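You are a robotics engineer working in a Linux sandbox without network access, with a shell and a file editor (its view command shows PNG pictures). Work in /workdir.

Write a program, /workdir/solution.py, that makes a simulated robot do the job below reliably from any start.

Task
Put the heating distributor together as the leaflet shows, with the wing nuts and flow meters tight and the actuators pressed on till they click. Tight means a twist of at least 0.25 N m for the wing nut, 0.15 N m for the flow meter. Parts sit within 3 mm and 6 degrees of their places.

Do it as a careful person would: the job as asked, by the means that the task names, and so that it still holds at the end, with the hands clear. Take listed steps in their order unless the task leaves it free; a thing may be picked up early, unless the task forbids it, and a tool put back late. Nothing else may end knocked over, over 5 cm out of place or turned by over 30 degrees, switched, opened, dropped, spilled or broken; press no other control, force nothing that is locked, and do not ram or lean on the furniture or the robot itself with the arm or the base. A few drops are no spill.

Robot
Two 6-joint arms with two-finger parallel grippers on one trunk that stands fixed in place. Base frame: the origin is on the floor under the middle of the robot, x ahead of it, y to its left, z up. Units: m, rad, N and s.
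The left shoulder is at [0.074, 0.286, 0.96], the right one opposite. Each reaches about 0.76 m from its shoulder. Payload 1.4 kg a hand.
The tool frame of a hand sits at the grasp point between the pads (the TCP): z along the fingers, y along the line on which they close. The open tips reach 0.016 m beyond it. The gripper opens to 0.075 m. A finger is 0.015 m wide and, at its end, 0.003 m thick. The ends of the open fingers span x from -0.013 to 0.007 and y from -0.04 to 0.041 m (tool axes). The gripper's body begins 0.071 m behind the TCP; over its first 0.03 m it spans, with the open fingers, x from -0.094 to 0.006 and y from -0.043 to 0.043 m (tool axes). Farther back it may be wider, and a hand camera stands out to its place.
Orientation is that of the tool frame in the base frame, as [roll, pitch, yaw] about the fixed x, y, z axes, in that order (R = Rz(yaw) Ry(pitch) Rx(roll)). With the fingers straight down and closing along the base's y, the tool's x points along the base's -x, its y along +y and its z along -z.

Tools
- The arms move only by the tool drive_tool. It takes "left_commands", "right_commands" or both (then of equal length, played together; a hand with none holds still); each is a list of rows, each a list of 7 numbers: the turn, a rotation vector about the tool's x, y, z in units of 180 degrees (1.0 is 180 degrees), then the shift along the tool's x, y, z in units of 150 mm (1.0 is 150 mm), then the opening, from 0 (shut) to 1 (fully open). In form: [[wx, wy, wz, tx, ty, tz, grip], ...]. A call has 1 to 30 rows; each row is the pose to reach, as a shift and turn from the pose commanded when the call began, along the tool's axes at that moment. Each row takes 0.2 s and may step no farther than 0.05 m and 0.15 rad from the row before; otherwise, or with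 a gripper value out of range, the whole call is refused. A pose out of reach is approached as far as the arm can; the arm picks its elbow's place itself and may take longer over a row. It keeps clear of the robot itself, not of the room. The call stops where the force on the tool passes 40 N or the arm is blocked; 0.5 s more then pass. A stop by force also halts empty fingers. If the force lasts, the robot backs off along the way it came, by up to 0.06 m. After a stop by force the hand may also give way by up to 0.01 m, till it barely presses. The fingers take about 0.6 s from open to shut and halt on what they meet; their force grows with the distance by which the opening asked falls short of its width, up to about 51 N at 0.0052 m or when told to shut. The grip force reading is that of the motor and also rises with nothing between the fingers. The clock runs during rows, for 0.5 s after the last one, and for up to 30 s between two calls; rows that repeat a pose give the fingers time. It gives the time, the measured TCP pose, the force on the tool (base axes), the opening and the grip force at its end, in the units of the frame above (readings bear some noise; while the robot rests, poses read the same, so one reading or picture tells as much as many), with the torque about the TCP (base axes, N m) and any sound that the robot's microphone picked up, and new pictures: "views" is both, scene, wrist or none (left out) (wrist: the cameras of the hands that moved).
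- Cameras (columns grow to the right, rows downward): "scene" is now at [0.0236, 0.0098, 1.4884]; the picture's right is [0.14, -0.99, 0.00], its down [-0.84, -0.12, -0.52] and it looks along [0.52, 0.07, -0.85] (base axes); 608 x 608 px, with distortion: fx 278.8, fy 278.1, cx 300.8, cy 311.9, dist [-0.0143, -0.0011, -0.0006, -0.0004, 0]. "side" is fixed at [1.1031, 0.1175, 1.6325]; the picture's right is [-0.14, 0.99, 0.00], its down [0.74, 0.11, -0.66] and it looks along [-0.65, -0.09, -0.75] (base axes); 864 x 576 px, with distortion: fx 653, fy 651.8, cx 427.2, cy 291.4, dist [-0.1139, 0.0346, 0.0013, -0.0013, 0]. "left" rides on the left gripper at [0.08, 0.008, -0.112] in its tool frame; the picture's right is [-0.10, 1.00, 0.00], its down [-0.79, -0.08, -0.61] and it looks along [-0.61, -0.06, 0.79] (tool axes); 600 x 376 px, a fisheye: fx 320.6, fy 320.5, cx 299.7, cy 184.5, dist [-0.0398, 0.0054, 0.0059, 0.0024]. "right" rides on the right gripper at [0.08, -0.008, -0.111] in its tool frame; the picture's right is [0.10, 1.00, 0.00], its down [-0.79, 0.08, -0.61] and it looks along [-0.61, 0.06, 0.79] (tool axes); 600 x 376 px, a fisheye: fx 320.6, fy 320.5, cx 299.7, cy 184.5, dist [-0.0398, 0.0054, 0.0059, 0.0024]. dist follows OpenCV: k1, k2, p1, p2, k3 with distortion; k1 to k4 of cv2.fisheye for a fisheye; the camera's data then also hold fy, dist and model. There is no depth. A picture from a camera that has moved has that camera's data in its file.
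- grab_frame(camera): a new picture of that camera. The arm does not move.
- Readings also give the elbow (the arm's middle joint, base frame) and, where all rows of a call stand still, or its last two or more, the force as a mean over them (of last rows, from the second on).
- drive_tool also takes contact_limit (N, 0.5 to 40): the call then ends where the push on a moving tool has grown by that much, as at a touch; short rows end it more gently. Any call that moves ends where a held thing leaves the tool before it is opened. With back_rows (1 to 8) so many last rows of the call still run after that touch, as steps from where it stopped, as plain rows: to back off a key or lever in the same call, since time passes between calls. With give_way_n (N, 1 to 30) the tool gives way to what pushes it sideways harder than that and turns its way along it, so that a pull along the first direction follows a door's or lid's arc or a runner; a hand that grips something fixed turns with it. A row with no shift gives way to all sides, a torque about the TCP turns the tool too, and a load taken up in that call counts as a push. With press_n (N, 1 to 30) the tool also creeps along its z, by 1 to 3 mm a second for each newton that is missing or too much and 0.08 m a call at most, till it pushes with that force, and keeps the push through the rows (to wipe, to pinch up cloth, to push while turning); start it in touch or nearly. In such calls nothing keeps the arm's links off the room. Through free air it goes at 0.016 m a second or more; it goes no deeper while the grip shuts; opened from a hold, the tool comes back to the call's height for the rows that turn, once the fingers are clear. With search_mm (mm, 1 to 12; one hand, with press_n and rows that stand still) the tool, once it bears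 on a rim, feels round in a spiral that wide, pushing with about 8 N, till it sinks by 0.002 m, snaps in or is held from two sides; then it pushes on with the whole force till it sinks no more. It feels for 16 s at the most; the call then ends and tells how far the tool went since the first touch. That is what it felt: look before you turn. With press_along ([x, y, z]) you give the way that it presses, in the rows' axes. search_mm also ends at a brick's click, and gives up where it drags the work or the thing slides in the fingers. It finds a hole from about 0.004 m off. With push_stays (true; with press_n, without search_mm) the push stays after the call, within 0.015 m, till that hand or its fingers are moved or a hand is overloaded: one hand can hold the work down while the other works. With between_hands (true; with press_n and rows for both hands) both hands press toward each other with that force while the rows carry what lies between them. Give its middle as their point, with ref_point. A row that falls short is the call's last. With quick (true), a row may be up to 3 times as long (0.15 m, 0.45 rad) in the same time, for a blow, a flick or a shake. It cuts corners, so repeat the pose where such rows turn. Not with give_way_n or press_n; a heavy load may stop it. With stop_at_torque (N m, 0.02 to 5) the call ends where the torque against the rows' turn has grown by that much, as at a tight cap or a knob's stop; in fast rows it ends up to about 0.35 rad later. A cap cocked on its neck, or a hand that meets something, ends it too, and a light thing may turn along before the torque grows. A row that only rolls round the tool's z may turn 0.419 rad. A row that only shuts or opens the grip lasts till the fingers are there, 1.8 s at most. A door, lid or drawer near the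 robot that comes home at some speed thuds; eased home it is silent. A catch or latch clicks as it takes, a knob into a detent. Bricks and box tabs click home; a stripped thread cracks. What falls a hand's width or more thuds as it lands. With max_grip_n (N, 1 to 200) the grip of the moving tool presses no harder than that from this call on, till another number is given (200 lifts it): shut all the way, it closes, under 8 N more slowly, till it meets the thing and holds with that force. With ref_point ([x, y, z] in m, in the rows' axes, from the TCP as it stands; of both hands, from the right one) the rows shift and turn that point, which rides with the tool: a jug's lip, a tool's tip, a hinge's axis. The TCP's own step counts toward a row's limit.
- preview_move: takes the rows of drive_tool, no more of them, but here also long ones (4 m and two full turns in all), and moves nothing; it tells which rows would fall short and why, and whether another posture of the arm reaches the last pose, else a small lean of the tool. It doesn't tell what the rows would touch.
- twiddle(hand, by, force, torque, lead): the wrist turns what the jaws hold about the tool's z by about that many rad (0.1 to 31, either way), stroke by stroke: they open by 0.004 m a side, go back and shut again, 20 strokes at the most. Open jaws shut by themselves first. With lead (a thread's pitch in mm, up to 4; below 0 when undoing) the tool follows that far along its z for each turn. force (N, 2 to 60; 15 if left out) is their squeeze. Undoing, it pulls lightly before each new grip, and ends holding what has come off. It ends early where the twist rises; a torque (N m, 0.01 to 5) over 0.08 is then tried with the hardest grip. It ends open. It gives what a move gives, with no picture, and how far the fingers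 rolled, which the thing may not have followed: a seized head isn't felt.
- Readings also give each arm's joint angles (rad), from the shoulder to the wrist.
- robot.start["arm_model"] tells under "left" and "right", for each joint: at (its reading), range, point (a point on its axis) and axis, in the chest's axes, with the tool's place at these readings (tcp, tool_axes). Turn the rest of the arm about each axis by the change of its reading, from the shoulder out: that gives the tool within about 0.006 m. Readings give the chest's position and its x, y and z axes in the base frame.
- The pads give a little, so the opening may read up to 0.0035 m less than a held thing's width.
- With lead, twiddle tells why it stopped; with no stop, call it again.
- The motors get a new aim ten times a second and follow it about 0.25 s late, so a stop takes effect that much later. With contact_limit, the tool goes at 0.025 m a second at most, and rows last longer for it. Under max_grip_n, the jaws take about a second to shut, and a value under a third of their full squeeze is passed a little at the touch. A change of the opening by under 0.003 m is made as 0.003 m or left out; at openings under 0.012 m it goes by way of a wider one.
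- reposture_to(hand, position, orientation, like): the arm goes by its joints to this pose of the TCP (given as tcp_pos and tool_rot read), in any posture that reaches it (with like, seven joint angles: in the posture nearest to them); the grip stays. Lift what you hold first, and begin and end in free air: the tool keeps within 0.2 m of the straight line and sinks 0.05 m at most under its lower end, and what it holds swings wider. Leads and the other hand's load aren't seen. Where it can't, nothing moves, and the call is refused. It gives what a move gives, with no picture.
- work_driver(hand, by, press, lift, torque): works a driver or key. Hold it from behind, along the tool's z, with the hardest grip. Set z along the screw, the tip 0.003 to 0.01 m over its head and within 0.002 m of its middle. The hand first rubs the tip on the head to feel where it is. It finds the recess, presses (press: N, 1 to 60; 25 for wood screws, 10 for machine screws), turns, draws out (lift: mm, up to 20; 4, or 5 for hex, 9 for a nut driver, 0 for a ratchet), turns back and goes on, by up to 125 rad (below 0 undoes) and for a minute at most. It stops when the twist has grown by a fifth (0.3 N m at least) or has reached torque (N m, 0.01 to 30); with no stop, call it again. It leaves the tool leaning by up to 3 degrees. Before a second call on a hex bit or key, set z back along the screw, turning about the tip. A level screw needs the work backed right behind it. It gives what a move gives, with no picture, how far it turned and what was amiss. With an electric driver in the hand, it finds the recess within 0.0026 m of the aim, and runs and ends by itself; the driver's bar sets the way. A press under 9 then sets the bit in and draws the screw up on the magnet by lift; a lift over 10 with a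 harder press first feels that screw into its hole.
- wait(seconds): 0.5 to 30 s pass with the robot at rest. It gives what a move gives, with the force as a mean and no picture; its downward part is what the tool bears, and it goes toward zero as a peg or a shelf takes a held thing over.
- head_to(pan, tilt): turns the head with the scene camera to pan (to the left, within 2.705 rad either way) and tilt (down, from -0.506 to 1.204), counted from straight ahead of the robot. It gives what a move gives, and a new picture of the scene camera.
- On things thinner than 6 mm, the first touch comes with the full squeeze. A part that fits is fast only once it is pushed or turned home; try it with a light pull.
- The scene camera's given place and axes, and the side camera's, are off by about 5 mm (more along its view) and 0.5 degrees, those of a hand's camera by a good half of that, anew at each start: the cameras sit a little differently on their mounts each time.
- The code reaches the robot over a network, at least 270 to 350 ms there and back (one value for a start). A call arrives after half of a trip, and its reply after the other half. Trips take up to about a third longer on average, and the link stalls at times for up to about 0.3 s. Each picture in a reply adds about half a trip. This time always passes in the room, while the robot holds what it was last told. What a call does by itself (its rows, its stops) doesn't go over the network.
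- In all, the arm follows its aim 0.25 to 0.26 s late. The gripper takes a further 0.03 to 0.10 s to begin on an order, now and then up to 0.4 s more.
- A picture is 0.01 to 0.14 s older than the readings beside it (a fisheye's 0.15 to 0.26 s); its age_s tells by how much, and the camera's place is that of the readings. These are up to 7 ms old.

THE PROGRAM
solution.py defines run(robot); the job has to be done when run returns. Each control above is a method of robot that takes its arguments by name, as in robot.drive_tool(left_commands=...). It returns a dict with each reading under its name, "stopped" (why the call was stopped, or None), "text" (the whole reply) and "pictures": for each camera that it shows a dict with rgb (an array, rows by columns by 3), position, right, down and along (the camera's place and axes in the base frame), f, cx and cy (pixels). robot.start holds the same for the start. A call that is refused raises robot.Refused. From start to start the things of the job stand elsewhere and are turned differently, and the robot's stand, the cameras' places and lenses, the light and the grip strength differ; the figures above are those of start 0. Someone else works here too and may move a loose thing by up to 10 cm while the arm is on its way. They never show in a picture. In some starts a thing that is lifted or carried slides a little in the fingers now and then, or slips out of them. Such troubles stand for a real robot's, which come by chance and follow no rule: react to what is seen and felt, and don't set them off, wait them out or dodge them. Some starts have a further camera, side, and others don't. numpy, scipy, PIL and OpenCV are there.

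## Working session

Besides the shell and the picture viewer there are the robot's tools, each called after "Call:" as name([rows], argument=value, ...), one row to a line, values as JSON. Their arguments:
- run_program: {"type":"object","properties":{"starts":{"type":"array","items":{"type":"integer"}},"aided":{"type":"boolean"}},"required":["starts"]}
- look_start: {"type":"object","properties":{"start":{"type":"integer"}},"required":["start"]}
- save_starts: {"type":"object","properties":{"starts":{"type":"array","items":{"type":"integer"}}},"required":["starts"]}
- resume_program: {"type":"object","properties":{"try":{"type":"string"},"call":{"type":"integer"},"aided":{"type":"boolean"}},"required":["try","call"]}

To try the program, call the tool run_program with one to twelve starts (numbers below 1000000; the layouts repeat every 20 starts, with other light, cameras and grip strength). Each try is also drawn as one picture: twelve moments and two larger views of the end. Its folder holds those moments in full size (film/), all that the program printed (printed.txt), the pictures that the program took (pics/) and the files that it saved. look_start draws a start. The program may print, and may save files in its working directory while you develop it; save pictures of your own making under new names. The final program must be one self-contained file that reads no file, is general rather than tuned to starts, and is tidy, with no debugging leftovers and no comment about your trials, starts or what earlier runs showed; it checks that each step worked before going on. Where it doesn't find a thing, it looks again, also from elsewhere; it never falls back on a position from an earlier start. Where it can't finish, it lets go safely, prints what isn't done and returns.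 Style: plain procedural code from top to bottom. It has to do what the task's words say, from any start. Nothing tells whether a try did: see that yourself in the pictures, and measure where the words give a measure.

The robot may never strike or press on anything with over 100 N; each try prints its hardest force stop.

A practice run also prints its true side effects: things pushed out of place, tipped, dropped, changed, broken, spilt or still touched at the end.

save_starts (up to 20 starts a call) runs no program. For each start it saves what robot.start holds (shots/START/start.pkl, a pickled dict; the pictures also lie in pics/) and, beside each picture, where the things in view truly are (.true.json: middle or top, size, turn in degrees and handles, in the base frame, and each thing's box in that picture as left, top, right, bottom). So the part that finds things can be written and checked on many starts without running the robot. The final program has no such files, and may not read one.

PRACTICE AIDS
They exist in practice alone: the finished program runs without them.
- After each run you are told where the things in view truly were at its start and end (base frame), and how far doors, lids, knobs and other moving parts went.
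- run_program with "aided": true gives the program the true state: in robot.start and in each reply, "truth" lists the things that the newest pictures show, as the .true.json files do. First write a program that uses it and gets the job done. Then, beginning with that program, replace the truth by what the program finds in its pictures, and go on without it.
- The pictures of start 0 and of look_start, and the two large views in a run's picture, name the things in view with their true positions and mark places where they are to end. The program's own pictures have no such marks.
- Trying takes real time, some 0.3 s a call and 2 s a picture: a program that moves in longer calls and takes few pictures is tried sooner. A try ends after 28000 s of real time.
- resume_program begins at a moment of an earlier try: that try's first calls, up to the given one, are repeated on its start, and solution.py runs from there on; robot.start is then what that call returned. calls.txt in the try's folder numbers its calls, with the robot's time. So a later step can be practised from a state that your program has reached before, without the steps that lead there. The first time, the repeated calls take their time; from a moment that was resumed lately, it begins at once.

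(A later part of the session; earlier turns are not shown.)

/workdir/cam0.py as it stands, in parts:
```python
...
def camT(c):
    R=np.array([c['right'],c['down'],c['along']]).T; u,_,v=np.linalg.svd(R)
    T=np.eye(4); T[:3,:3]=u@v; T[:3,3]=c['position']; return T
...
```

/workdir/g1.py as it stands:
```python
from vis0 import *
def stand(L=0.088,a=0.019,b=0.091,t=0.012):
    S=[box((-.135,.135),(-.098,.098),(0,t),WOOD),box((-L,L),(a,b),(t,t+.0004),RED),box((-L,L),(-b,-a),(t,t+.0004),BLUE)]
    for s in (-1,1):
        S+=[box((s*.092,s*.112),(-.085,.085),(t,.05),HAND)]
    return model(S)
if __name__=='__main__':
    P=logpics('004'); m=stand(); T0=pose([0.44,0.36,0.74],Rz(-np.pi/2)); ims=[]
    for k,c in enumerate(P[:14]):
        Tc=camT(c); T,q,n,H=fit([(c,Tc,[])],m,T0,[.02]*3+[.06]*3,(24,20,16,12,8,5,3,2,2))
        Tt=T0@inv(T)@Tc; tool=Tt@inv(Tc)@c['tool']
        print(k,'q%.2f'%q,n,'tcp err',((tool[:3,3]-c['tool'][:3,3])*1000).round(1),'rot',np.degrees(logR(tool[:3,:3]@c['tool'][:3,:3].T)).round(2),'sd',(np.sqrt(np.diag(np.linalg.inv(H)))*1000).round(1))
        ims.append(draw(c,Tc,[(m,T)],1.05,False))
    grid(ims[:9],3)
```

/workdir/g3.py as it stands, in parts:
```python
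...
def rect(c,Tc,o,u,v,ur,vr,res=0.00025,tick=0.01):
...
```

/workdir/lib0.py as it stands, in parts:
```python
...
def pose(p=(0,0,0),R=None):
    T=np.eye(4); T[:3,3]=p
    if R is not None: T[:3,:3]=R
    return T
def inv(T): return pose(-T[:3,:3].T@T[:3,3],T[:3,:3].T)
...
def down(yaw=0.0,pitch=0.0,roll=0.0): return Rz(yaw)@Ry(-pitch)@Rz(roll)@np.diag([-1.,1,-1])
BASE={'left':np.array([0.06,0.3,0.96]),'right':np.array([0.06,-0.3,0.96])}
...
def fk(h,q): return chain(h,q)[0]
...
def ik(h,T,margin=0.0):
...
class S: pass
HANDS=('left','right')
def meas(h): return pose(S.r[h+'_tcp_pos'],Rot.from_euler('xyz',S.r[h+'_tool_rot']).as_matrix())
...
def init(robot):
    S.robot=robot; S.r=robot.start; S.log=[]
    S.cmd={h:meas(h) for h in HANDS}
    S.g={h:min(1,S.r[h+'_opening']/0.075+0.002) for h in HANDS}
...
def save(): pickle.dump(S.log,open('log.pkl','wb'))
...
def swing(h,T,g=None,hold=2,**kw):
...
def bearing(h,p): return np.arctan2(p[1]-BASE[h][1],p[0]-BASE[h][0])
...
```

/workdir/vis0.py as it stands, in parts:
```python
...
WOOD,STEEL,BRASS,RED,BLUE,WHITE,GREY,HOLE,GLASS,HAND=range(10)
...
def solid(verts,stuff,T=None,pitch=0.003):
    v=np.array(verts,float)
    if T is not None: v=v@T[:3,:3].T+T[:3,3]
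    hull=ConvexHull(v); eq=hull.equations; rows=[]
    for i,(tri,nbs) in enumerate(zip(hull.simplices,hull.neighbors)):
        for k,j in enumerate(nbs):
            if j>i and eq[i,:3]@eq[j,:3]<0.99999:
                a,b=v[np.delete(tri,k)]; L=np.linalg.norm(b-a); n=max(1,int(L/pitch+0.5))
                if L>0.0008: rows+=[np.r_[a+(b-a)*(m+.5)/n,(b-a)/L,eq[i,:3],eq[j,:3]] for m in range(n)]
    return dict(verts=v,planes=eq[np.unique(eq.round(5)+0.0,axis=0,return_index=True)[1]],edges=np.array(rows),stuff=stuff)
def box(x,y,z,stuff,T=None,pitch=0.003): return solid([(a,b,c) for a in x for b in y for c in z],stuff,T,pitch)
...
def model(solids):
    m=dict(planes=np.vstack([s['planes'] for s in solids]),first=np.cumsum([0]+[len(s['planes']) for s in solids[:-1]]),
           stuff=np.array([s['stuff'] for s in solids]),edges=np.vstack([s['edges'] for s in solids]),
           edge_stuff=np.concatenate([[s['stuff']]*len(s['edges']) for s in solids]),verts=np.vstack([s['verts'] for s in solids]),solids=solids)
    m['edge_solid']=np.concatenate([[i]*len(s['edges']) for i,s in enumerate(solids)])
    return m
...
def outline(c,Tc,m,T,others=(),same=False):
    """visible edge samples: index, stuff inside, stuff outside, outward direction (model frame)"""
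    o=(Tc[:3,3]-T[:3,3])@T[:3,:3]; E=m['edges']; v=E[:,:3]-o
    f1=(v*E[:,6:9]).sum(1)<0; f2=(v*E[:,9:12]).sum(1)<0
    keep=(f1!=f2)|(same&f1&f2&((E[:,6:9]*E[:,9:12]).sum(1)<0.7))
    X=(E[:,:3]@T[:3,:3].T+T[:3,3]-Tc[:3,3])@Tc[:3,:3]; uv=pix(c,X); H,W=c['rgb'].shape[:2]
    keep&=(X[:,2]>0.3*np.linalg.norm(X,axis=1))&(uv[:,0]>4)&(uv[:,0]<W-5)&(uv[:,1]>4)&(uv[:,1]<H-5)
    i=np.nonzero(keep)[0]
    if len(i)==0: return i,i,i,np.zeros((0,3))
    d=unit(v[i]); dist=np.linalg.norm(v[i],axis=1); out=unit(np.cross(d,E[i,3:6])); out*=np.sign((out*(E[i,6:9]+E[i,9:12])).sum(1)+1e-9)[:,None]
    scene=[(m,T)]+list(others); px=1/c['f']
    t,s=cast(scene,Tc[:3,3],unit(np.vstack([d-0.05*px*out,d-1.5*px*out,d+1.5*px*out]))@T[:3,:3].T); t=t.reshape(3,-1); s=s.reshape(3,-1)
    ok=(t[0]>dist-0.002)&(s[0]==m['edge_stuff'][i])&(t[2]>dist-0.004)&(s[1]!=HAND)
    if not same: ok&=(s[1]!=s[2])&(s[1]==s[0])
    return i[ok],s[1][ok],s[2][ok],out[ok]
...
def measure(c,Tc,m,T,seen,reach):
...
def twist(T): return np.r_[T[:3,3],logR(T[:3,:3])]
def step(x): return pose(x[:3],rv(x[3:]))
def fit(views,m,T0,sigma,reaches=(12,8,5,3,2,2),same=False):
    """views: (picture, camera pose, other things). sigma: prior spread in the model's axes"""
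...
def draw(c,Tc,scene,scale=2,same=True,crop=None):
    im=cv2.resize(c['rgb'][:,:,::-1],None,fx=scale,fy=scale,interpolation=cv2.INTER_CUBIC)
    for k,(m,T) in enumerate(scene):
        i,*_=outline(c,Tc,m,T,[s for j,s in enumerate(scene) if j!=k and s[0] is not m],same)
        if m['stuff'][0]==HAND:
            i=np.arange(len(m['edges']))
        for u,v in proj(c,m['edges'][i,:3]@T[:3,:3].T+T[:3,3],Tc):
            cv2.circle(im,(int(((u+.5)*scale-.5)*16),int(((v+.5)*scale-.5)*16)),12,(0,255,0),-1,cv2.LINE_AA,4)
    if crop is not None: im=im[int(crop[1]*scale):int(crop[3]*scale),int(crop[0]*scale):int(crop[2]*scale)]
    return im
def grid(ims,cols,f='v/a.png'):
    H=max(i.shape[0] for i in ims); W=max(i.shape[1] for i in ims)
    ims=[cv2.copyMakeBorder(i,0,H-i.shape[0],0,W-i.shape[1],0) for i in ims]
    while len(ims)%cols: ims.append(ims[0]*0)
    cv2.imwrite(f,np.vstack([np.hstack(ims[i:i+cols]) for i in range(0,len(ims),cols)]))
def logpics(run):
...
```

View /workdir/v/a.png

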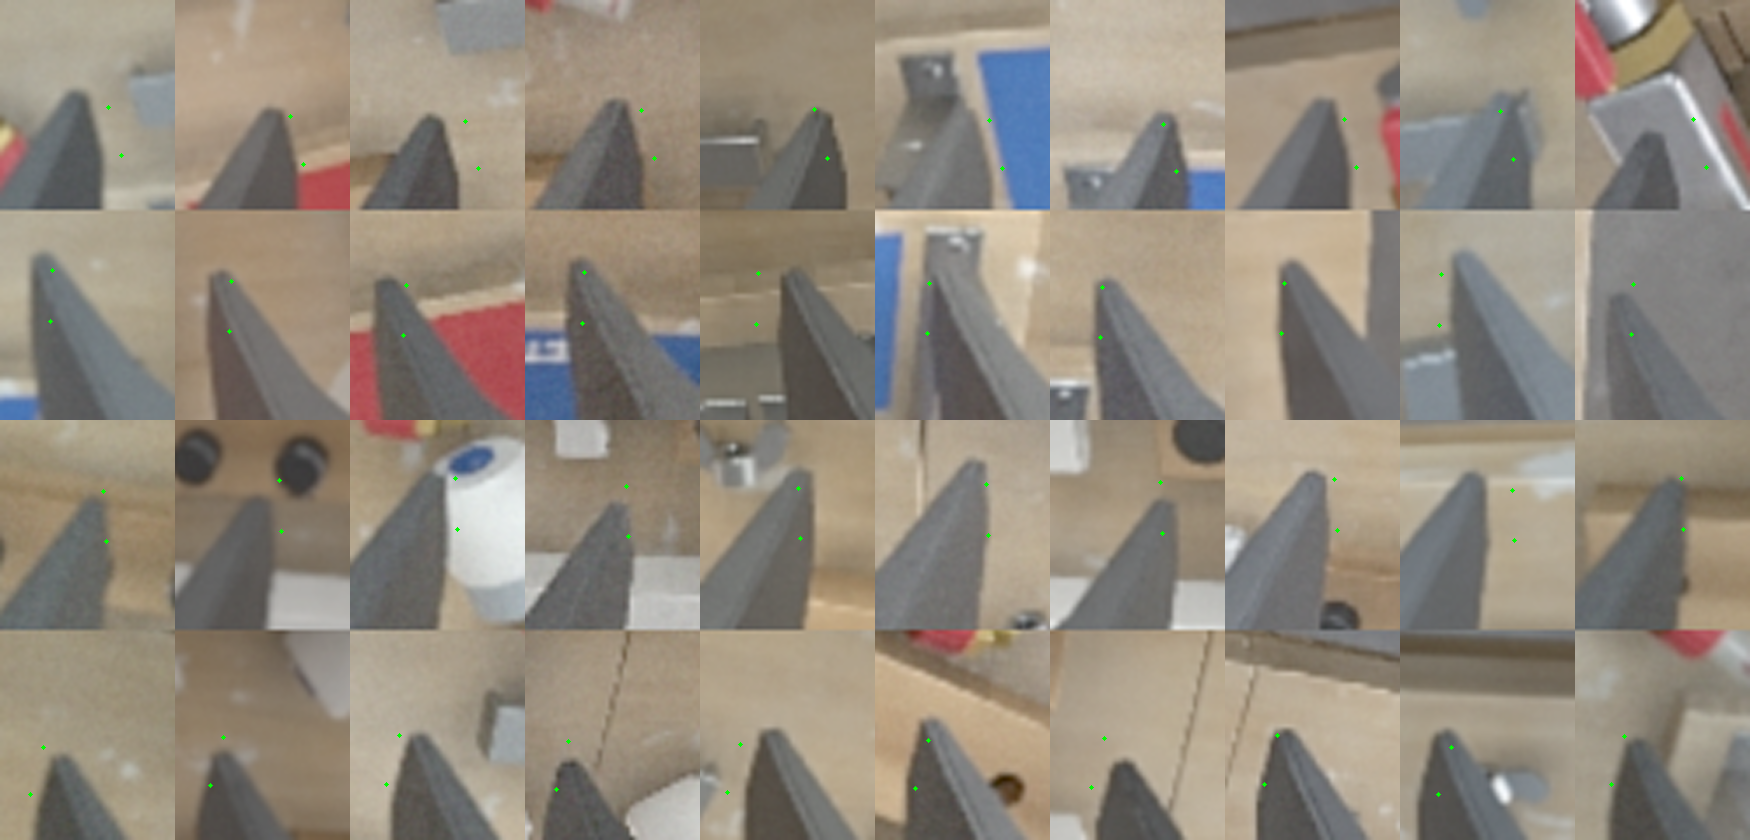

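```bash
cd /workdir; python3 - <<'E'
s=open('vis0.py').read()
s=s.replace("&(s[1]!=HAND)","")
s=s.replace("edges=np.array(rows),stuff=stuff)","edges=np.array(rows if pitch<1 else []).reshape(-1,12),stuff=stuff)")
s=s.replace("edge_stuff=np.concatenate([[s['stuff']]*len(s['edges']) for s in solids])","edge_stuff=np.repeat([s['stuff'] for s in solids],[len(s['edges']) for s in solids])")
s=s.replace("""        if m['stuff'][0]==HAND:
            i=np.arange(len(m['edges']))
""","")
s+='''
def shapefit(make,theta,tsig,groups,iters=4,reach=3,same=False,verbose=True):
    """make(theta,key)->model. groups: dicts(views=[(c,Tc,others,key)],T0,T,sigma) each with one free pose"""
    from scipy.spatial import cKDTree
    theta=np.array(theta,float); th0=theta.copy(); tsig=np.array(tsig,float); free=np.nonzero(tsig>0)[0]
    for it in range(iters):
        cache={}
        def M(j,key):
            if (j,key) not in cache:
                t=theta.copy()
                if j>=0: t[j]+=0.2
                cache[j,key]=make(t,key)
            return cache[j,key]
        A=np.diag(1/tsig[free]**2); b=-A@(theta-th0)[free]; keep=[]; res=[]
        for g in groups:
            Js=[];Ks=[];os=[];ws=[]
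            for c,Tc,others,key in g['views']:
                m=M(-1,key); seen=outline(c,Tc,m,g['T'],others,same)
                if len(seen[0])==0: continue
                J,off,good,uv,n=measure(c,Tc,m,g['T'],seen,reach); E=m['edges'][seen[0]]; K=np.zeros((len(off),len(free)))
                for a,j in enumerate(free):
                    E2=M(j,key)['edges']; f=lambda e:np.hstack([e[:,:3],0.02*(e[:,6:9]+e[:,9:12])])
                    e2=E2[cKDTree(f(E2)).query(f(E))[1]]; d=e2[:,:3]-E[:,:3]; d-=e2[:,3:6]*(d*e2[:,3:6]).sum(1,keepdims=True)
                    d[np.linalg.norm(d,axis=1)>0.0005]=0; K[:,a]=(J[:,:3]*d).sum(1)/0.2
                Js.append(J);Ks.append(K);os.append(off);ws.append(good/(1+(off/(reach/3))**2)**2)
            if not Js: keep.append(None); continue
            J,K,o,w=map(np.concatenate,(Js,Ks,os,ws)); pr=np.diag(1/np.array(g['sigma'])**2); e=twist(inv(g['T0'])@g['T'])
            H=J.T@(J*w[:,None])+pr; B=J.T@(K*w[:,None]); r=J.T@(w*o)-pr@e; Hi=np.linalg.inv(H)
            A=A+K.T@(K*w[:,None])-B.T@Hi@B; b=b+K.T@(w*o)-B.T@Hi@r; keep.append((Hi,B,r)); res.append(np.c_[o,w])
        d=np.linalg.solve(A,b); theta[free]+=d
        for g,k in zip(groups,keep):
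            if k: g['T']=g['T']@step(k[0]@(k[2]-k[1]@d))
        R=np.vstack(res)
        if verbose and it==iters-1: print('reach',reach,'rms',np.sqrt((R[:,0]**2*R[:,1]).sum()/R[:,1].sum()).round(3),'w',R[:,1].mean().round(2),theta.round(2),'sd',np.sqrt(np.diag(np.linalg.inv(A))).round(2))
    return theta
'''
open('vis0.py','w').write(s)
s=open('g1.py').read().replace("(t,.05),HAND)","(t,.046),STEEL,pitch=9)").replace("s*.092,s*.112","s*.095,s*.117"); open('g1.py','w').write(s)
E
cat > g6.py <<'E'
from vis0 import *
def hand(t,w):
    t=np.array(t)/1000; S=[]; y0=w/2
    for s in (-1,1):
        V=lambda x,y,z:(x,s*(y0+y),z)
        zk=t[4]; f=(0.0145-zk)/(0.0145+0.05); xk=t[1]+(t[3]-t[1])*f; yk=t[9]*max(0,f)
        mid=[V(.007,0,zk),V(xk,yk,zk),V(t[7],t[5],zk),V(xk,.004+yk,zk)]
        S.append(solid([V(t[0],0,.016),V(t[0],t[2],.016),V(t[1],0,.0145),V(t[1],.002,.0145)]+mid,HAND,pitch=0.0015))
        S.append(solid(mid+[V(.007,.004,-.05),V(t[8],t[6],-.05),V(t[3],t[9],-.05),V(t[3],.02,-.05)],HAND))
        S.append(box((-.095,.008),(s*(y0-.045),s*(y0+.036)),(-.071,-.052),HAND,pitch=9) if s>0 else box((-.095,.008),(s*(y0+.002),s*(y0+.036)),(-.071,-.052),HAND,pitch=9))
    S.append(box((-.094,.012),(-.046,.046),(-.1,-.071),HAND,pitch=9))
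    return model(S)
if __name__=='__main__':
    th=[5,-3,2,-52,-4,6,28,7,7,0]; G=[]
    for s in range(20):
        S.r=pickle.load(open(f'shots/{s}/start.pkl','rb'))
        for h in HANDS:
            c=S.r['pictures'][h]; G.append(dict(views=[(c,inv(meas(h))@camT(c),[],0.075)],T0=np.eye(4),T=np.eye(4),sigma=[.002]*3+[.004]*3))
    Q=logpics('005')
    for h in HANDS:
        v=[(c,inv(c['tool'])@camT(c),[],round(c['r'][h+'_opening'],4)) for c in Q if c['h']==h and c['tag']=='open']
        G.append(dict(views=v,T0=np.eye(4),T=np.eye(4),sigma=[.002]*3+[.004]*3))
    for g in G:
        c,Tc,_,w=g['views'][0]; g['T']=fit([(c,Tc,[])],hand(th,w),g['T0'],g['sigma'],(12,8,6))[0]
    sg=[3,3,2,10,5,3,10,.5,.5,1]
    for reach in (10,6,3,2): th=shapefit(hand,th,sg,G,3,reach)
    X=np.array([twist(g['T']) for g in G])*1000; print(X.mean(0),X.std(0)); print(X[10:12],X[-2:])
    ims=[draw(c,Tc,[(hand(th,w),g['T'])],2,False,(80,110,520,330)) for g in G[-2:] for c,Tc,_,w in g['views'][::3]]
    grid(ims,2)
E
time python3 g6.py
```

```text
reach 10 rms 0.822 w 0.32 [  6.23  -7.25   3.08 -51.43  -6.13   7.22  22.21   5.54   7.63  -0.34] sd [0.26 0.32 0.08 1.42 0.37 0.15 0.34 0.29 0.32 0.31]
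reach 6 rms 0.433 w 0.32 [  5.93  -7.54   3.04 -52.65  -9.12   7.65  22.02   5.56   7.55  -0.17] sd [0.26 0.32 0.08 1.41 0.37 0.16 0.3  0.29 0.31 0.3 ]
reach 3 rms 0.285 w 0.29 [  5.85  -7.52   3.01 -53.94 -10.49   7.64  22.24   5.86   7.32   0.03] sd [0.27 0.34 0.08 1.55 0.41 0.17 0.41 0.3  0.35 0.34]
reach 2 rms 0.231 w 0.25 [  5.9   -7.49   2.98 -54.25 -11.02   7.6   22.52   6.09   7.12   0.05] sd [0.28 0.37 0.09 1.68 0.45 0.17 0.43 0.3  0.36 0.37]
[ 0.0139 -0.3717  0.5108  0.1575  0.0451 -0.1141] [2.2569 2.039  2.1473 1.422  0.8624 1.282 ]
[[ 1.767  -0.5498  1.4315  0.9062  0.2506 -0.6663]
 [ 0.6955 -0.6451  3.5967  0.9894 -0.7013 -0.3131]] [[ 2.2886 -0.8089 -0.7997  1.9305  0.4167 -0.7954]
 [ 0.5424 -0.7693  3.752   0.4817 -1.9159 -5.7344]]
real	0m11.347s
user	0m11.016s
sys	0m0.248s
```

View /workdir/v/a.png

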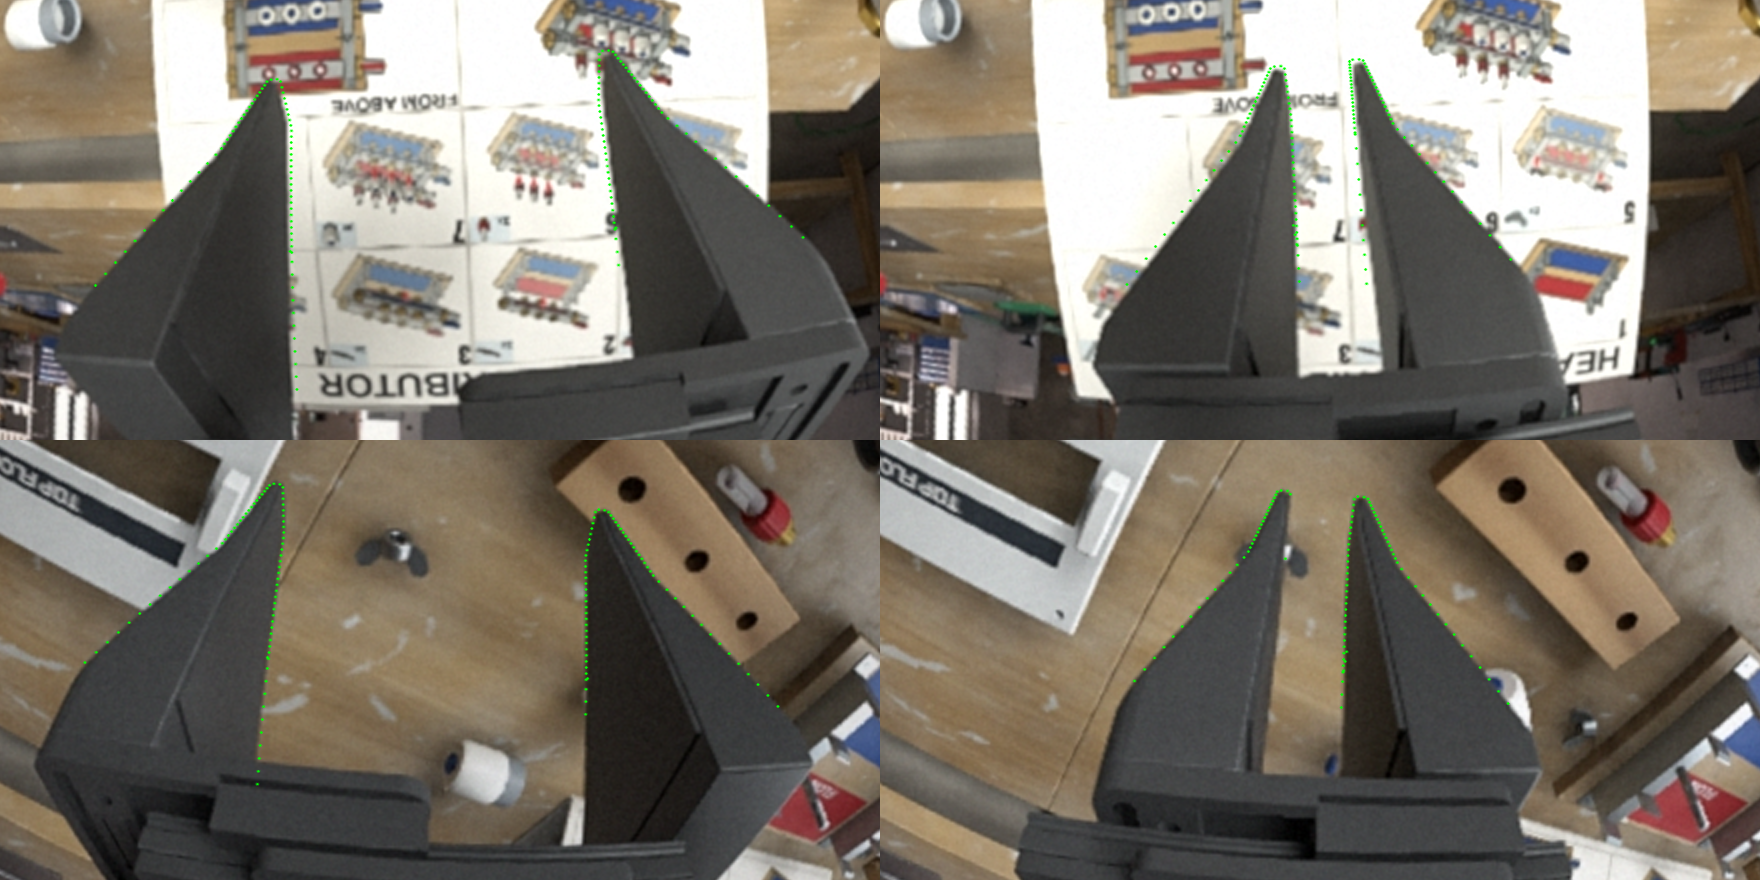

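```bash
cd /workdir
cat > exp.py <<'E'
def run(robot):
    init(robot)
    st=[t for t in robot.start['truth']['things'] if 'stand' in t['name']][0] if isinstance(robot.start['truth'],dict) else None
    print(str(robot.start['truth'])[:300])
    if st is None:
        st=[t for t in robot.start['truth'] if 'stand' in t['name']][0]
    c=np.array(st['centre']); c[2]=0.752
    rng=np.random.default_rng(1)
    park={'left':pose([0.28,0.5,0.98],down(0.6,0.2)),'right':pose([0.28,-0.5,0.98],down(-0.6,0.2))}
    for h in HANDS: swing(h,park[h])
    for h in HANDS:
        if np.hypot(*(c-BASE[h])[:2])>0.68: continue
        p=S.r['pictures'].get(h) or robot.start['pictures'][h]
        n=0
        for tries in range(200000):
            q=np.array([bearing(h,c)+rng.uniform(-.5,.5),rng.uniform(0,1.5),rng.uniform(.4,2.2),rng.uniform(0,1.5),rng.uniform(-.7,.7),rng.uniform(-2,2)])
            T=fk(h,q); cam=T[:3,3]+T[:3,:3]@[0.08,0,-0.112]; d=T[:3,:3].T@(c-cam); dist=np.linalg.norm(d)
            if not(0.885<T[2,3]<0.97) or T[2,2]>-0.72 or T[0,3]<0.3 or T[0,3]>c[0]+0.05 or cam[2]<0.93 or dist>0.34: continue
            if (T[:3,3]+T[:3,:3]@[-0.095,0,-0.06])[2]<0.89 or ik(h,T,0.03) is None: continue
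            if abs(d[1]/dist)>0.3 or not(0.1<-d[0]/d[2]<0.5): continue
            q0=ik(h,S.cmd[h],-0.05)
            if min(fk(h,q0+(q-q0)*s)[2,3] for s in np.linspace(0,1,12))<0.88: continue
            swing(h,T,views='wrist',tag='cal')
            if 'out of reach' in S.r['text']: S.cmd[h]=meas(h); print('short')
            n+=1
            if n%3==0:
                dq=rng.uniform(-.04,.04,6); T=fk(h,q+dq)
                if ik(h,T) is not None: swing(h,T,views='wrist',tag='cal'); n+=1
            if n>=36: break
        swing(h,pose([0.35,BASE[h][1]*0.7,0.99],down(0,0.3)))
        swing(h,park[h])
    save()
E
cat lib0.py exp.py > solution.py
```

```text
(no output)
```

Call:
run_program(starts=[1,25,3], aided=true)

```text
start 1: the program ran to its end; ended at 164 s after 44 calls; force stops 0; side effects: none; picture: runs/006_start1/film.png
truly, at the start (base frame, m): distributor stand middle [0.506, 0.002, 0.793], turned 98.0 degrees; red flow bar middle [0.44, 0.266, 0.788], turned 13.0 degrees; blue return bar middle [0.42, 0.352, 0.788], turned 13.0 degrees; clamp strap middle [0.341, 0.109, 0.747], turned 8.0 degrees; clamp strap middle [0.313, -0.132, 0.747], turned 168.0 degrees; wing nut middle [0.306, -0.266, 0.748], turned 21.0 degrees; wing nut middle [0.351, -0.002, 0.748], turned -17.0 degrees; flow meter middle [0.519, -0.41, 0.753], turned 127.0 degrees; valve actuator middle [0.53, -0.237, 0.76], turned -68.0 degrees; flow meter middle [0.489, -0.342, 0.753], turned 81.0 degrees; valve actuator middle [0.313, -0.335, 0.76], turned 135.0 degrees; flow meter middle [0.361, -0.425, 0.753], turned 47.0 degrees; valve actuator middle [0.68, -0.329, 0.76], turned 3.0 degrees; thumb screw middle [0.35, -0.545, 0.762], turned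 -90.0 degrees; thumb screw middle [0.35, -0.587, 0.762], turned -90.0 degrees; thumb screw middle [0.35, -0.629, 0.762], turned -90.0 degrees
truly, at the end (base frame, m): distributor stand middle [0.506, 0.002, 0.793], turned 98.0 degrees; red flow bar middle [0.44, 0.266, 0.788], turned 13.0 degrees; blue return bar middle [0.42, 0.352, 0.788], turned 13.0 degrees; clamp strap middle [0.341, 0.109, 0.747], turned 8.0 degrees; clamp strap middle [0.313, -0.132, 0.747], turned 168.0 degrees; wing nut middle [0.306, -0.266, 0.748], turned 21.0 degrees; wing nut middle [0.351, -0.002, 0.748], turned -17.0 degrees; flow meter middle [0.519, -0.41, 0.753], turned 127.0 degrees; valve actuator middle [0.53, -0.237, 0.76], turned -68.0 degrees; flow meter middle [0.489, -0.342, 0.753], turned 81.0 degrees; valve actuator middle [0.313, -0.335, 0.76], turned 135.0 degrees; flow meter middle [0.361, -0.425, 0.753], turned 47.0 degrees; valve actuator middle [0.68, -0.329, 0.76], turned 3.0 degrees; thumb screw middle [0.35, -0.545, 0.762], turned -90.0 degrees; thumb screw middle [0.35, -0.587, 0.762], turned -90.0 degrees; thumb screw middle [0.35, -0.629, 0.762], turned -90.0 degrees
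 l t79.3 p [ 0.3961 -0.0007  0.8858] err [ 1.8  3.7 -5.3] [ 1.  -0.   1.2] F [2.3, -5.3, -0.9] o 0.075 0.1 
cal l t82.7 p [0.5302 0.0734 0.9057] err [0.5 3.9 5.8] [ 0.3 -1.6 -0.3] F [-7.1, 3.6, -1.6] o 0.075 0.0 
cal l t84.3 p [0.5278 0.0728 0.9007] err [-0.6  1.9  7.9] [-0.4 -0.7 -0.5] F [-3.6, 2.8, 0.1] o 0.075 0.0 
cal l t86.8 p [ 0.4001 -0.0118  0.9183] err [-1.8 -1.3  2.9] [-1. -0. -1.] F [-6.2, 6.3, -2.8] o 0.075 0.1 
cal l t90.6 p [ 0.403  -0.0092  0.905 ] err [ 0.3  1.  -9.4] [0.3 1.5 0.8] F [3.1, -4.8, 0.1] o 0.075 0.1 
cal l t92.3 p [ 0.3913 -0.0116  0.8963] err [ 5.2 -2.   8.4] [-1.  -1.3  0.8] F [-0.8, 0.8, 0.0] o 0.075 0.1 
cal l t94.9 p [ 0.4845 -0.0263  0.9197] err [-2.7 -2.5  3.2] [-1.1 -0.1 -1.1] F [-6.3, 8.6, -0.9] o 0.075 0.1 
cal l t97.6 p [0.5391 0.085  0.9001] err [2.2 3.5 6.2] [ 0.1 -1.3  1. ] F [-7.8, 3.1, -1.9] o 0.075 0.0 
cal l t99.3 p [0.5259 0.0852 0.8735] err [0.3 3.1 3.6] [-0.1 -0.1  1.1] F [-8.9, 4.0, -1.6] o 0.075 0.0 
 l t113.5 p [0.3495 0.2064 0.9889] err [-0.5 -3.6 -1.1] [-0.3  1.  -1.2] F [2.2, -1.8, 2.1] o 0.075 0.1 
 l t116.2 p [0.2798 0.5032 0.9834] err [-0.2  3.2  3.4] [ 1.4 -0.9  0.9] F [-0.9, -1.4, 1.3] o 0.075 0.1 
cal r t120.4 p [0.4023 0.015  0.9104] err [-7.5 -3.1  1.1] [-0.3  1.5  1. ] F [-4.2, -6.8, -1.9] o 0.075 0.1 
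cal r t124.9 p [ 0.4797 -0.0092  0.9024] err [-0.5  0.9  7.6] [ 0.4 -1.2 -0.7] F [-7.2, -7.7, -1.7] o 0.075 0.2 
cal r t128.4 p [ 0.4024 -0.0181  0.9332] err [ 3.2  1.6 -4.5] [-0.2  0.9  0.7] F [5.3, 4.4, 1.8] o 0.075 0.1 
cal r t130.0 p [ 0.4001 -0.0155  0.9324] err [-0.6 -2.5  0.8] [ 0.2  0.7 -1. ] F [-0.8, -0.6, -0.4] o 0.075 0.1 
cal r t136.2 p [ 0.4437 -0.0206  0.895 ] err [-1.7 -1.8  3.5] [ 1.7  0.1 -1.2] F [-5.0, -7.3, -0.4] o 0.075 0.1 
cal r t138.2 p [0.4481 0.0399 0.8784] err [  1.9  -3.5 -10.5] [-2.3  0.5  0.3] F [4.8, 5.8, -0.7] o 0.075 0.0 
cal r t139.9 p [0.436  0.0424 0.8821] err [  0.4   1.1 -10.2] [-0.6  0.9  0.5] F [4.0, 5.5, -0.4] o 0.075 0.0 
cal r t142.6 p [0.4886 0.0257 0.9684] err [-3.1  3.9  6.7] [1.1 0.2 1.1] F [-3.8, -6.2, -1.0] o 0.075 0.0 
cal r t145.0 p [ 0.4268 -0.0222  0.8832] err [ 0.1 -1.1 -6. ] [-1.5  0.7 -0.7] F [5.6, 4.8, 1.1] o 0.075 0.1 
cal r t146.7 p [ 0.427  -0.0215  0.8822] err [0.6 0.8 3.4] [ 0.1 -0.7 -0.6] F [-2.4, -1.3, 0.2] o 0.075 0.0 
 r t161.5 p [ 0.3556 -0.2047  0.9893] err [ 5.6  5.3 -0.7] [ 0.6 -0.3  1.4] F [5.1, 3.1, 2.1] o 0.075 0.0 
 r t164.2 p [ 0.2764 -0.4993  0.9779] err [-3.6  0.7 -2.1] [-0.4  0.2 -0.7] F [-2.6, 2.9, -2.1] o 0.075 0.0

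start 25: the program ran to its end; ended at 122 s after 41 calls; force stops 0; side effects: none; picture: runs/006_start25/film.png
truly, at the start (base frame, m): distributor stand middle [0.44, 0.36, 0.793], turned -90.0 degrees; red flow bar middle [0.427, 0.666, 0.788], turned 1.0 degrees; blue return bar middle [0.425, 0.754, 0.788], turned 1.0 degrees; clamp strap middle [0.46, 0.556, 0.747], turned 105.0 degrees; clamp strap middle [0.249, 0.259, 0.747], turned 7.0 degrees; wing nut middle [0.474, 0.187, 0.748], turned 38.0 degrees; wing nut middle [0.461, -0.073, 0.748], turned 108.0 degrees; flow meter middle [0.234, 0.421, 0.753], turned -122.0 degrees; valve actuator middle [0.483, 0.108, 0.76], turned 54.0 degrees; flow meter middle [0.323, 0.08, 0.753], turned 175.0 degrees; valve actuator middle [0.231, 0.123, 0.76], turned -45.0 degrees; flow meter middle [0.233, -0.012, 0.753], turned -145.0 degrees; valve actuator middle [0.585, 0.066, 0.76], turned 93.0 degrees; meter holder middle [0.368, 0.066, 0.751], turned -102.0 degrees; thumb screw middle [0.3, -0.195, 0.762], turned -90.0 degrees; thumb screw middle [0.3, -0.237, 0.762], turned -90.0 degrees
truly, at the end (base frame, m): distributor stand middle [0.44, 0.36, 0.793], turned -90.0 degrees; red flow bar middle [0.427, 0.666, 0.788], turned 1.0 degrees; blue return bar middle [0.425, 0.754, 0.788], turned 1.0 degrees; clamp strap middle [0.46, 0.556, 0.747], turned 105.0 degrees; clamp strap middle [0.249, 0.259, 0.747], turned 7.0 degrees; wing nut middle [0.474, 0.187, 0.748], turned 38.0 degrees; wing nut middle [0.461, -0.073, 0.748], turned 108.0 degrees; flow meter middle [0.234, 0.421, 0.753], turned -122.0 degrees; valve actuator middle [0.483, 0.108, 0.76], turned 54.0 degrees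; flow meter middle [0.323, 0.08, 0.753], turned 175.0 degrees; valve actuator middle [0.231, 0.123, 0.76], turned -45.0 degrees; flow meter middle [0.233, -0.012, 0.753], turned -145.0 degrees; valve actuator middle [0.585, 0.066, 0.76], turned 93.0 degrees; cable entry plate middle [0.275, -0.505, 0.753], turned -90.0 degrees; cable entry plate middle [0.325, -0.505, 0.753], turned -90.0 degrees; blanking plug middle [0.3, -0.377, 0.748], turned -90.0 degrees
.5] F [-5.9, -2.9, -3.1] o 0.075 0.1 
cal l t59.3 p [0.3752 0.3018 0.9419] err [ 0.1 -0.7 -2.8] [-0.7  1.3 -0.7] F [4.5, -0.8, 0.9] o 0.075 0.0 
cal l t62.1 p [0.4385 0.319  0.9314] err [-3.  -0.4  1.5] [-1.3 -0.9  0.9] F [-5.8, 3.0, -1.8] o 0.075 0.0 
cal l t63.7 p [0.4434 0.318  0.9421] err [-1.4  3.  -4.2] [0.  0.  1.1] F [-2.3, 1.5, -2.4] o 0.075 0.1 
cal l t66.1 p [0.3853 0.3696 0.9553] err [ 0.8  1.4 -0.4] [0.4 0.6 1. ] F [4.7, 0.0, 2.0] o 0.075 0.1 
cal l t70.7 p [0.4834 0.2942 0.909 ] err [-2.6 -0.4  1.6] [-1.  -0.  -0.3] F [-6.0, 2.3, -1.0] o 0.075 0.1 
cal l t72.2 p [0.4805 0.2883 0.9091] err [-3.3 -0.5  2.2] [-1.  -0.   0.1] F [-6.2, 3.5, -1.6] o 0.075 0.1 
cal l t78.0 p [0.4795 0.3815 0.9369] err [-1.5  0.   4.2] [ 0.7 -0.9  0.2] F [-6.4, -0.1, -0.6] o 0.075 0.1 
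cal l t80.8 p [0.384  0.4748 0.9278] err [-1.9  0.7 -4. ] [0.1 1.7 0.8] F [3.3, 3.1, 0.2] o 0.075 0.1 
cal l t82.4 p [0.3821 0.4712 0.9259] err [2.5 3.2 1.8] [-0.1 -0.7  0.8] F [2.0, 3.4, 0.6] o 0.075 0.0 
cal l t87.4 p [0.4166 0.2765 0.8957] err [-6.9 -1.1 -1.2] [-0.8  0.9 -0.5] F [-5.1, 3.1, -1.1] o 0.075 0.2 
cal l t90.0 p [0.4136 0.2845 0.9112] err [-3.5  0.2  0.6] [ 0.9 -0.3 -0.7] F [-5.7, -0.4, -1.8] o 0.075 0.0 
cal l t91.6 p [0.4185 0.2773 0.912 ] err [-3.5  3.3  0.5] [ 0.7  0.6 -0.3] F [-0.9, 0.5, 0.6] o 0.075 0.1 
cal l t97.0 p [0.4255 0.4422 0.9522] err [-2.4 -0.3  1.5] [ 0.8 -0.1  0.7] F [-4.6, -2.9, -2.5] o 0.075 0.1 
cal l t99.0 p [0.3826 0.3805 0.9194] err [ 0.2  3.9 -1.6] [0.8 1.  0.1] F [4.0, 2.8, 1.2] o 0.075 0.1 
cal l t100.6 p [0.3895 0.3781 0.9328] err [-5.9 -2.8 -6.7] [-1.3  1.9  0.5] F [1.2, 1.2, -2.3] o 0.075 0.1 
cal l t102.8 p [0.4551 0.4153 0.8981] err [-2.5 -0.6  1.8] [-0.9 -0.7  0.8] F [-6.4, -0.9, -1.2] o 0.075 0.0 
cal l t104.8 p [0.4606 0.3825 0.8963] err [-1.8  2.1  3.7] [ 1.  -0.5 -0.6] F [-5.6, -2.8, -1.6] o 0.075 0.0 
cal l t106.3 p [0.4592 0.3956 0.8973] err [-8.8 -1.1 -6.7] [ 0.2  2.1 -0.6] F [-1.7, -0.9, -2.4] o 0.075 0.0 
cal l t108.8 p [0.3971 0.3582 0.8937] err [-0.4  1.5 -2.4] [ 0.6  1.2 -0.5] F [5.5, 1.7, 0.3] o 0.075 0.1 
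cal l t113.4 p [0.4362 0.2999 0.965 ] err [-3.8  0.7 -0.1] [-0.9 -0.6  1.2] F [-6.4, 2.3, -2.0] o 0.075 0.0 
cal l t115.0 p [0.4454 0.285  0.9708] err [-5.   1.3  0.8] [-0.3 -0.1  1. ] F [-6.7, 1.6, -3.5] o 0.075 0.1 
 l t119.3 p [0.3521 0.2138 0.9897] err [ 2.1  3.8 -0.3] [ 0.7  0.7 -0.5] F [5.1, -1.4, 2.5] o 0.075 0.0 
 l t122.0 p [0.2758 0.4992 0.9792] err [-4.2 -0.8 -0.8] [0.5 0.1 0.8] F [-4.1, -3.4, -3.4] o 0.075 0.1

start 3: the program ran to its end; ended at 265 s after 80 calls; force stops 0; side effects: none; picture: runs/006_start3/film.png
truly, at the start (base frame, m): distributor stand middle [0.501, 0.206, 0.793], turned -95.0 degrees; red flow bar middle [0.504, 0.489, 0.788], turned -6.0 degrees; blue return bar middle [0.512, 0.576, 0.788], turned -6.0 degrees; clamp strap middle [0.311, 0.328, 0.747], turned 0.0 degrees; clamp strap middle [0.318, 0.123, 0.747], turned 14.0 degrees; wing nut middle [0.361, -0.117, 0.748], turned 90.0 degrees; wing nut middle [0.309, -0.204, 0.748], turned -174.0 degrees; flow meter middle [0.62, 0.01, 0.753], turned -172.0 degrees; valve actuator middle [0.7, -0.149, 0.76], turned -124.0 degrees; flow meter middle [0.61, -0.121, 0.753], turned -19.0 degrees; valve actuator middle [0.52, -0.232, 0.76], turned -53.0 degrees; flow meter middle [0.333, -0.007, 0.753], turned 63.0 degrees; valve actuator middle [0.426, -0.228, 0.76], turned 126.0 degrees; thumb screw middle [0.35, -0.429, 0.762], turned -90.0 degrees; thumb screw middle [0.35, -0.471, 0.762], turned -90.0 degrees; thumb screw middle [0.35, -0.387, 0.762], turned -90.0 degrees
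truly, at the end (base frame, m): distributor stand middle [0.501, 0.206, 0.793], turned -95.0 degrees; red flow bar middle [0.504, 0.489, 0.788], turned -6.0 degrees; blue return bar middle [0.512, 0.576, 0.788], turned -6.0 degrees; clamp strap middle [0.311, 0.328, 0.747], turned 0.0 degrees; clamp strap middle [0.318, 0.123, 0.747], turned 14.0 degrees; wing nut middle [0.361, -0.117, 0.748], turned 90.0 degrees; wing nut middle [0.309, -0.204, 0.748], turned -174.0 degrees; flow meter middle [0.62, 0.01, 0.753], turned -172.0 degrees; valve actuator middle [0.7, -0.149, 0.76], turned -124.0 degrees; flow meter middle [0.61, -0.121, 0.753], turned -19.0 degrees; valve actuator middle [0.52, -0.232, 0.76], turned -53.0 degrees; flow meter middle [0.333, -0.007, 0.753], turned 63.0 degrees; valve actuator middle [0.426, -0.228, 0.76], turned 126.0 degrees; thumb screw middle [0.35, -0.471, 0.762], turned -90.0 degrees; thumb screw middle [0.35, -0.429, 0.762], turned -90.0 degrees; thumb screw middle [0.35, -0.387, 0.762], turned -90.0 degrees
 [-9.7 -5.6 -4.7] [-2.5  0.2  0.1] F [-9.2, -3.5, -1.7] o 0.075 0.0 
cal r t197.2 p [0.4923 0.1468 0.9478] err [-7.9 -2.4 -8.9] [-1.3  1.3  0. ] F [-7.5, -7.8, -2.8] o 0.075 0.1 
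cal r t198.8 p [0.4961 0.1359 0.9333] err [-12.7   2.1  -3.3] [-1.3  0.5  1.6] F [0.8, 2.1, 2.7] o 0.075 0.0 
cal r t205.9 p [0.4049 0.12   0.8925] err [-13.4  -2.2 -26.4] [-3.6  2.7  2. ] F [5.4, 5.5, -0.5] o 0.075 0.0 
cal r t210.3 p [0.3587 0.1353 0.8821] err [-8.3 -8.5 -6.3] [-0.9  1.4  0. ] F [-5.4, -9.1, -2.0] o 0.075 0.0 
cal r t212.0 p [0.3633 0.1449 0.8941] err [ -7.2 -11.6  -8.9] [-2.7  0.6  0.4] F [-4.3, -7.9, -1.3] o 0.075 0.1 
cal r t216.3 p [0.5083 0.1515 0.9371] err [ -8.   -3.8 -10.8] [-2.7 -0.3  0.7] F [-9.2, -6.2, -1.2] o 0.075 0.0 
cal r t221.1 p [0.4334 0.1144 0.9003] err [ -8.6  -6.4 -28.9] [-3.3  3.3 -0.1] F [6.6, 7.5, 1.1] o 0.075 0.1 
cal r t222.8 p [0.4181 0.1132 0.8896] err [ -8.3  -4.2 -26.2] [-2.6  2.6  0.1] F [4.3, 5.3, -0.8] o 0.075 0.0 
cal r t226.7 p [0.4524 0.1848 0.9549] err [-3.3 -9.  -8.1] [-1.5  0.6 -0.8] F [-6.1, -9.4, -2.0] o 0.075 0.0 
cal r t232.9 p [0.3424 0.1402 0.8698] err [ -9.8 -10.8 -27.1] [-4.1  2.8  1.2] F [3.0, 4.7, -0.6] o 0.075 0.1 
cal r t234.6 p [0.3392 0.1386 0.8781] err [ -2.3  -7.6 -19.5] [-2.9  0.9  0.2] F [3.7, 6.7, -0.9] o 0.075 0.1 
cal r t238.8 p [0.4036 0.0873 0.8699] err [-11.5  -6.1 -20.2] [-3.3  2.   0. ] F [2.3, 6.3, -0.5] o 0.075 0.1 
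cal r t241.1 p [0.3566 0.1308 0.8881] err [-5.  -8.8 -4.4] [-1.3  0.1 -0.5] F [-4.2, -8.3, -1.8] o 0.075 0.1 
cal r t242.7 p [0.3534 0.1274 0.876 ] err [-7.7 -7.3 -5.2] [-1.8  0.3  0.9] F [-4.0, -6.6, -0.8] o 0.075 0.0 
cal r t246.0 p [0.5084 0.1464 0.9542] err [-8.1 -2.8 -5.9] [-1.9  0.4 -0.5] F [-7.3, -6.6, -2.9] o 0.075 0.0 
cal r t251.5 p [0.42   0.0569 0.8733] err [-11.6  -5.4 -22.4] [-3.4  3.   1.6] F [5.7, 4.9, -0.6] o 0.075 0.0 
cal r t253.1 p [0.4102 0.0711 0.8889] err [-10.7 -10.5 -29.7] [-4.   2.7  0.3] F [0.5, 0.4, -2.8] o 0.075 0.0 
cal r t255.5 p [0.4394 0.0651 0.8925] err [-8.4 -7.9 -7.9] [-2.4 -0.1  0.8] F [-7.4, -4.6, -0.7] o 0.075 0.1 
cal r t257.7 p [0.3972 0.1496 0.9014] err [-7.6 -7.7 -8.4] [-1.9 -0.   0.7] F [-7.4, -7.6, -1.5] o 0.075 0.1 
cal r t259.3 p [0.4024 0.1416 0.8779] err [-14.2  -3.7  -6.6] [-1.8  1.5  0.8] F [-2.1, -0.7, 1.2] o 0.075 0.1 
 r t262.6 p [ 0.3503 -0.2057  0.9877] err [ 0.3  4.3 -2.3] [-1.2  1.3  0.4] F [2.0, 2.0, 2.4] o 0.075 0.2 
 r t265.2 p [ 0.2773 -0.5032  0.9935] err [-2.7 -3.2 13.5] [-3.   1.5 -0.1] F [-4.6, 3.0, -2.1] o 0.075 0.1
```

```bash
cd /workdir; ls runs; head -3 runs/006*/printed.txt; grep -c cal runs/00[678]*/printed.txt; grep -c short runs/00[678]*/printed.txt
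```

```text
002_start0
003_start5
004_start5
005_start5
006_start1
006_start25
006_start3
==> runs/006_start1/printed.txt <==
[{'name': 'distributor stand', 'centre': [0.506, 0.002, 0.793], 'size': [0.27, 0.196, 0.106], 'yaw': 98.0, 'tilt': 0, 'foot_top_z': [0.74, 0.846]}, {'name': 'red flow bar', 'centre': [0.44, 0.266, 0.788], 'size': [0.31, 0.042, 0.076], 'yaw': 13.0, 'tilt': 0, 'foot_top_z': [0.75, 0.826]}, {'name': 'b
 l t3.6 p [0.279  0.503  0.9783] err [-1.   3.  -1.7] [-0.2  1.1  0.9] F [3.8, 3.6, 2.2] o 0.075 0.0 
 r t5.8 p [ 0.278  -0.503   0.9836] err [-2.  -3.   3.6] [-0.5  0.3  0.6] F [0.6, -1.4, 2.2] o 0.075 0.0 

==> runs/006_start25/printed.txt <==
[{'name': 'distributor stand', 'centre': [0.44, 0.36, 0.793], 'size': [0.27, 0.196, 0.106], 'yaw': -90.0, 'tilt': 0, 'foot_top_z': [0.74, 0.846]}, {'name': 'red flow bar', 'centre': [0.427, 0.666, 0.788], 'size': [0.31, 0.042, 0.076], 'yaw': 1.0, 'tilt': 0, 'foot_top_z': [0.75, 0.826]}, {'name': 'bl
 l t2.1 p [0.2715 0.4963 0.9759] err [-8.5 -3.7 -4.1] [-0.6  1.7 -0.6] F [-2.4, -2.0, -3.3] o 0.075 0.1 
 r t6.2 p [ 0.2807 -0.4998  0.9779] err [ 0.7  0.2 -2.1] [ 0.6  1.1 -0.6] F [3.8, -2.4, 2.7] o 0.075 0.0 

==> runs/006_start3/printed.txt <==
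[{'name': 'distributor stand', 'centre': [0.501, 0.206, 0.793], 'size': [0.27, 0.196, 0.106], 'yaw': -95.0, 'tilt': 0, 'foot_top_z': [0.74, 0.846]}, {'name': 'red flow bar', 'centre': [0.504, 0.489, 0.788], 'size': [0.31, 0.042, 0.076], 'yaw': -6.0, 'tilt': 0, 'foot_top_z': [0.75, 0.826]}, {'name': 
 l t3.4 p [0.2796 0.5005 0.9797] err [-0.4  0.5 -0.3] [-0.4  1.1  0.8] F [4.1, 2.5, 2.4] o 0.075 0.0 
 r t5.6 p [ 0.281  -0.5003  0.978 ] err [ 1.  -0.3 -2. ] [0.2 1.4 0.9] F [3.7, -4.1, 2.5] o 0.075 0.0 
runs/006_start1/printed.txt:38
runs/006_start25/printed.txt:37
runs/006_start3/printed.txt:74
runs/006_start1/printed.txt:0
runs/006_start25/printed.txt:0
runs/006_start3/printed.txt:0
```

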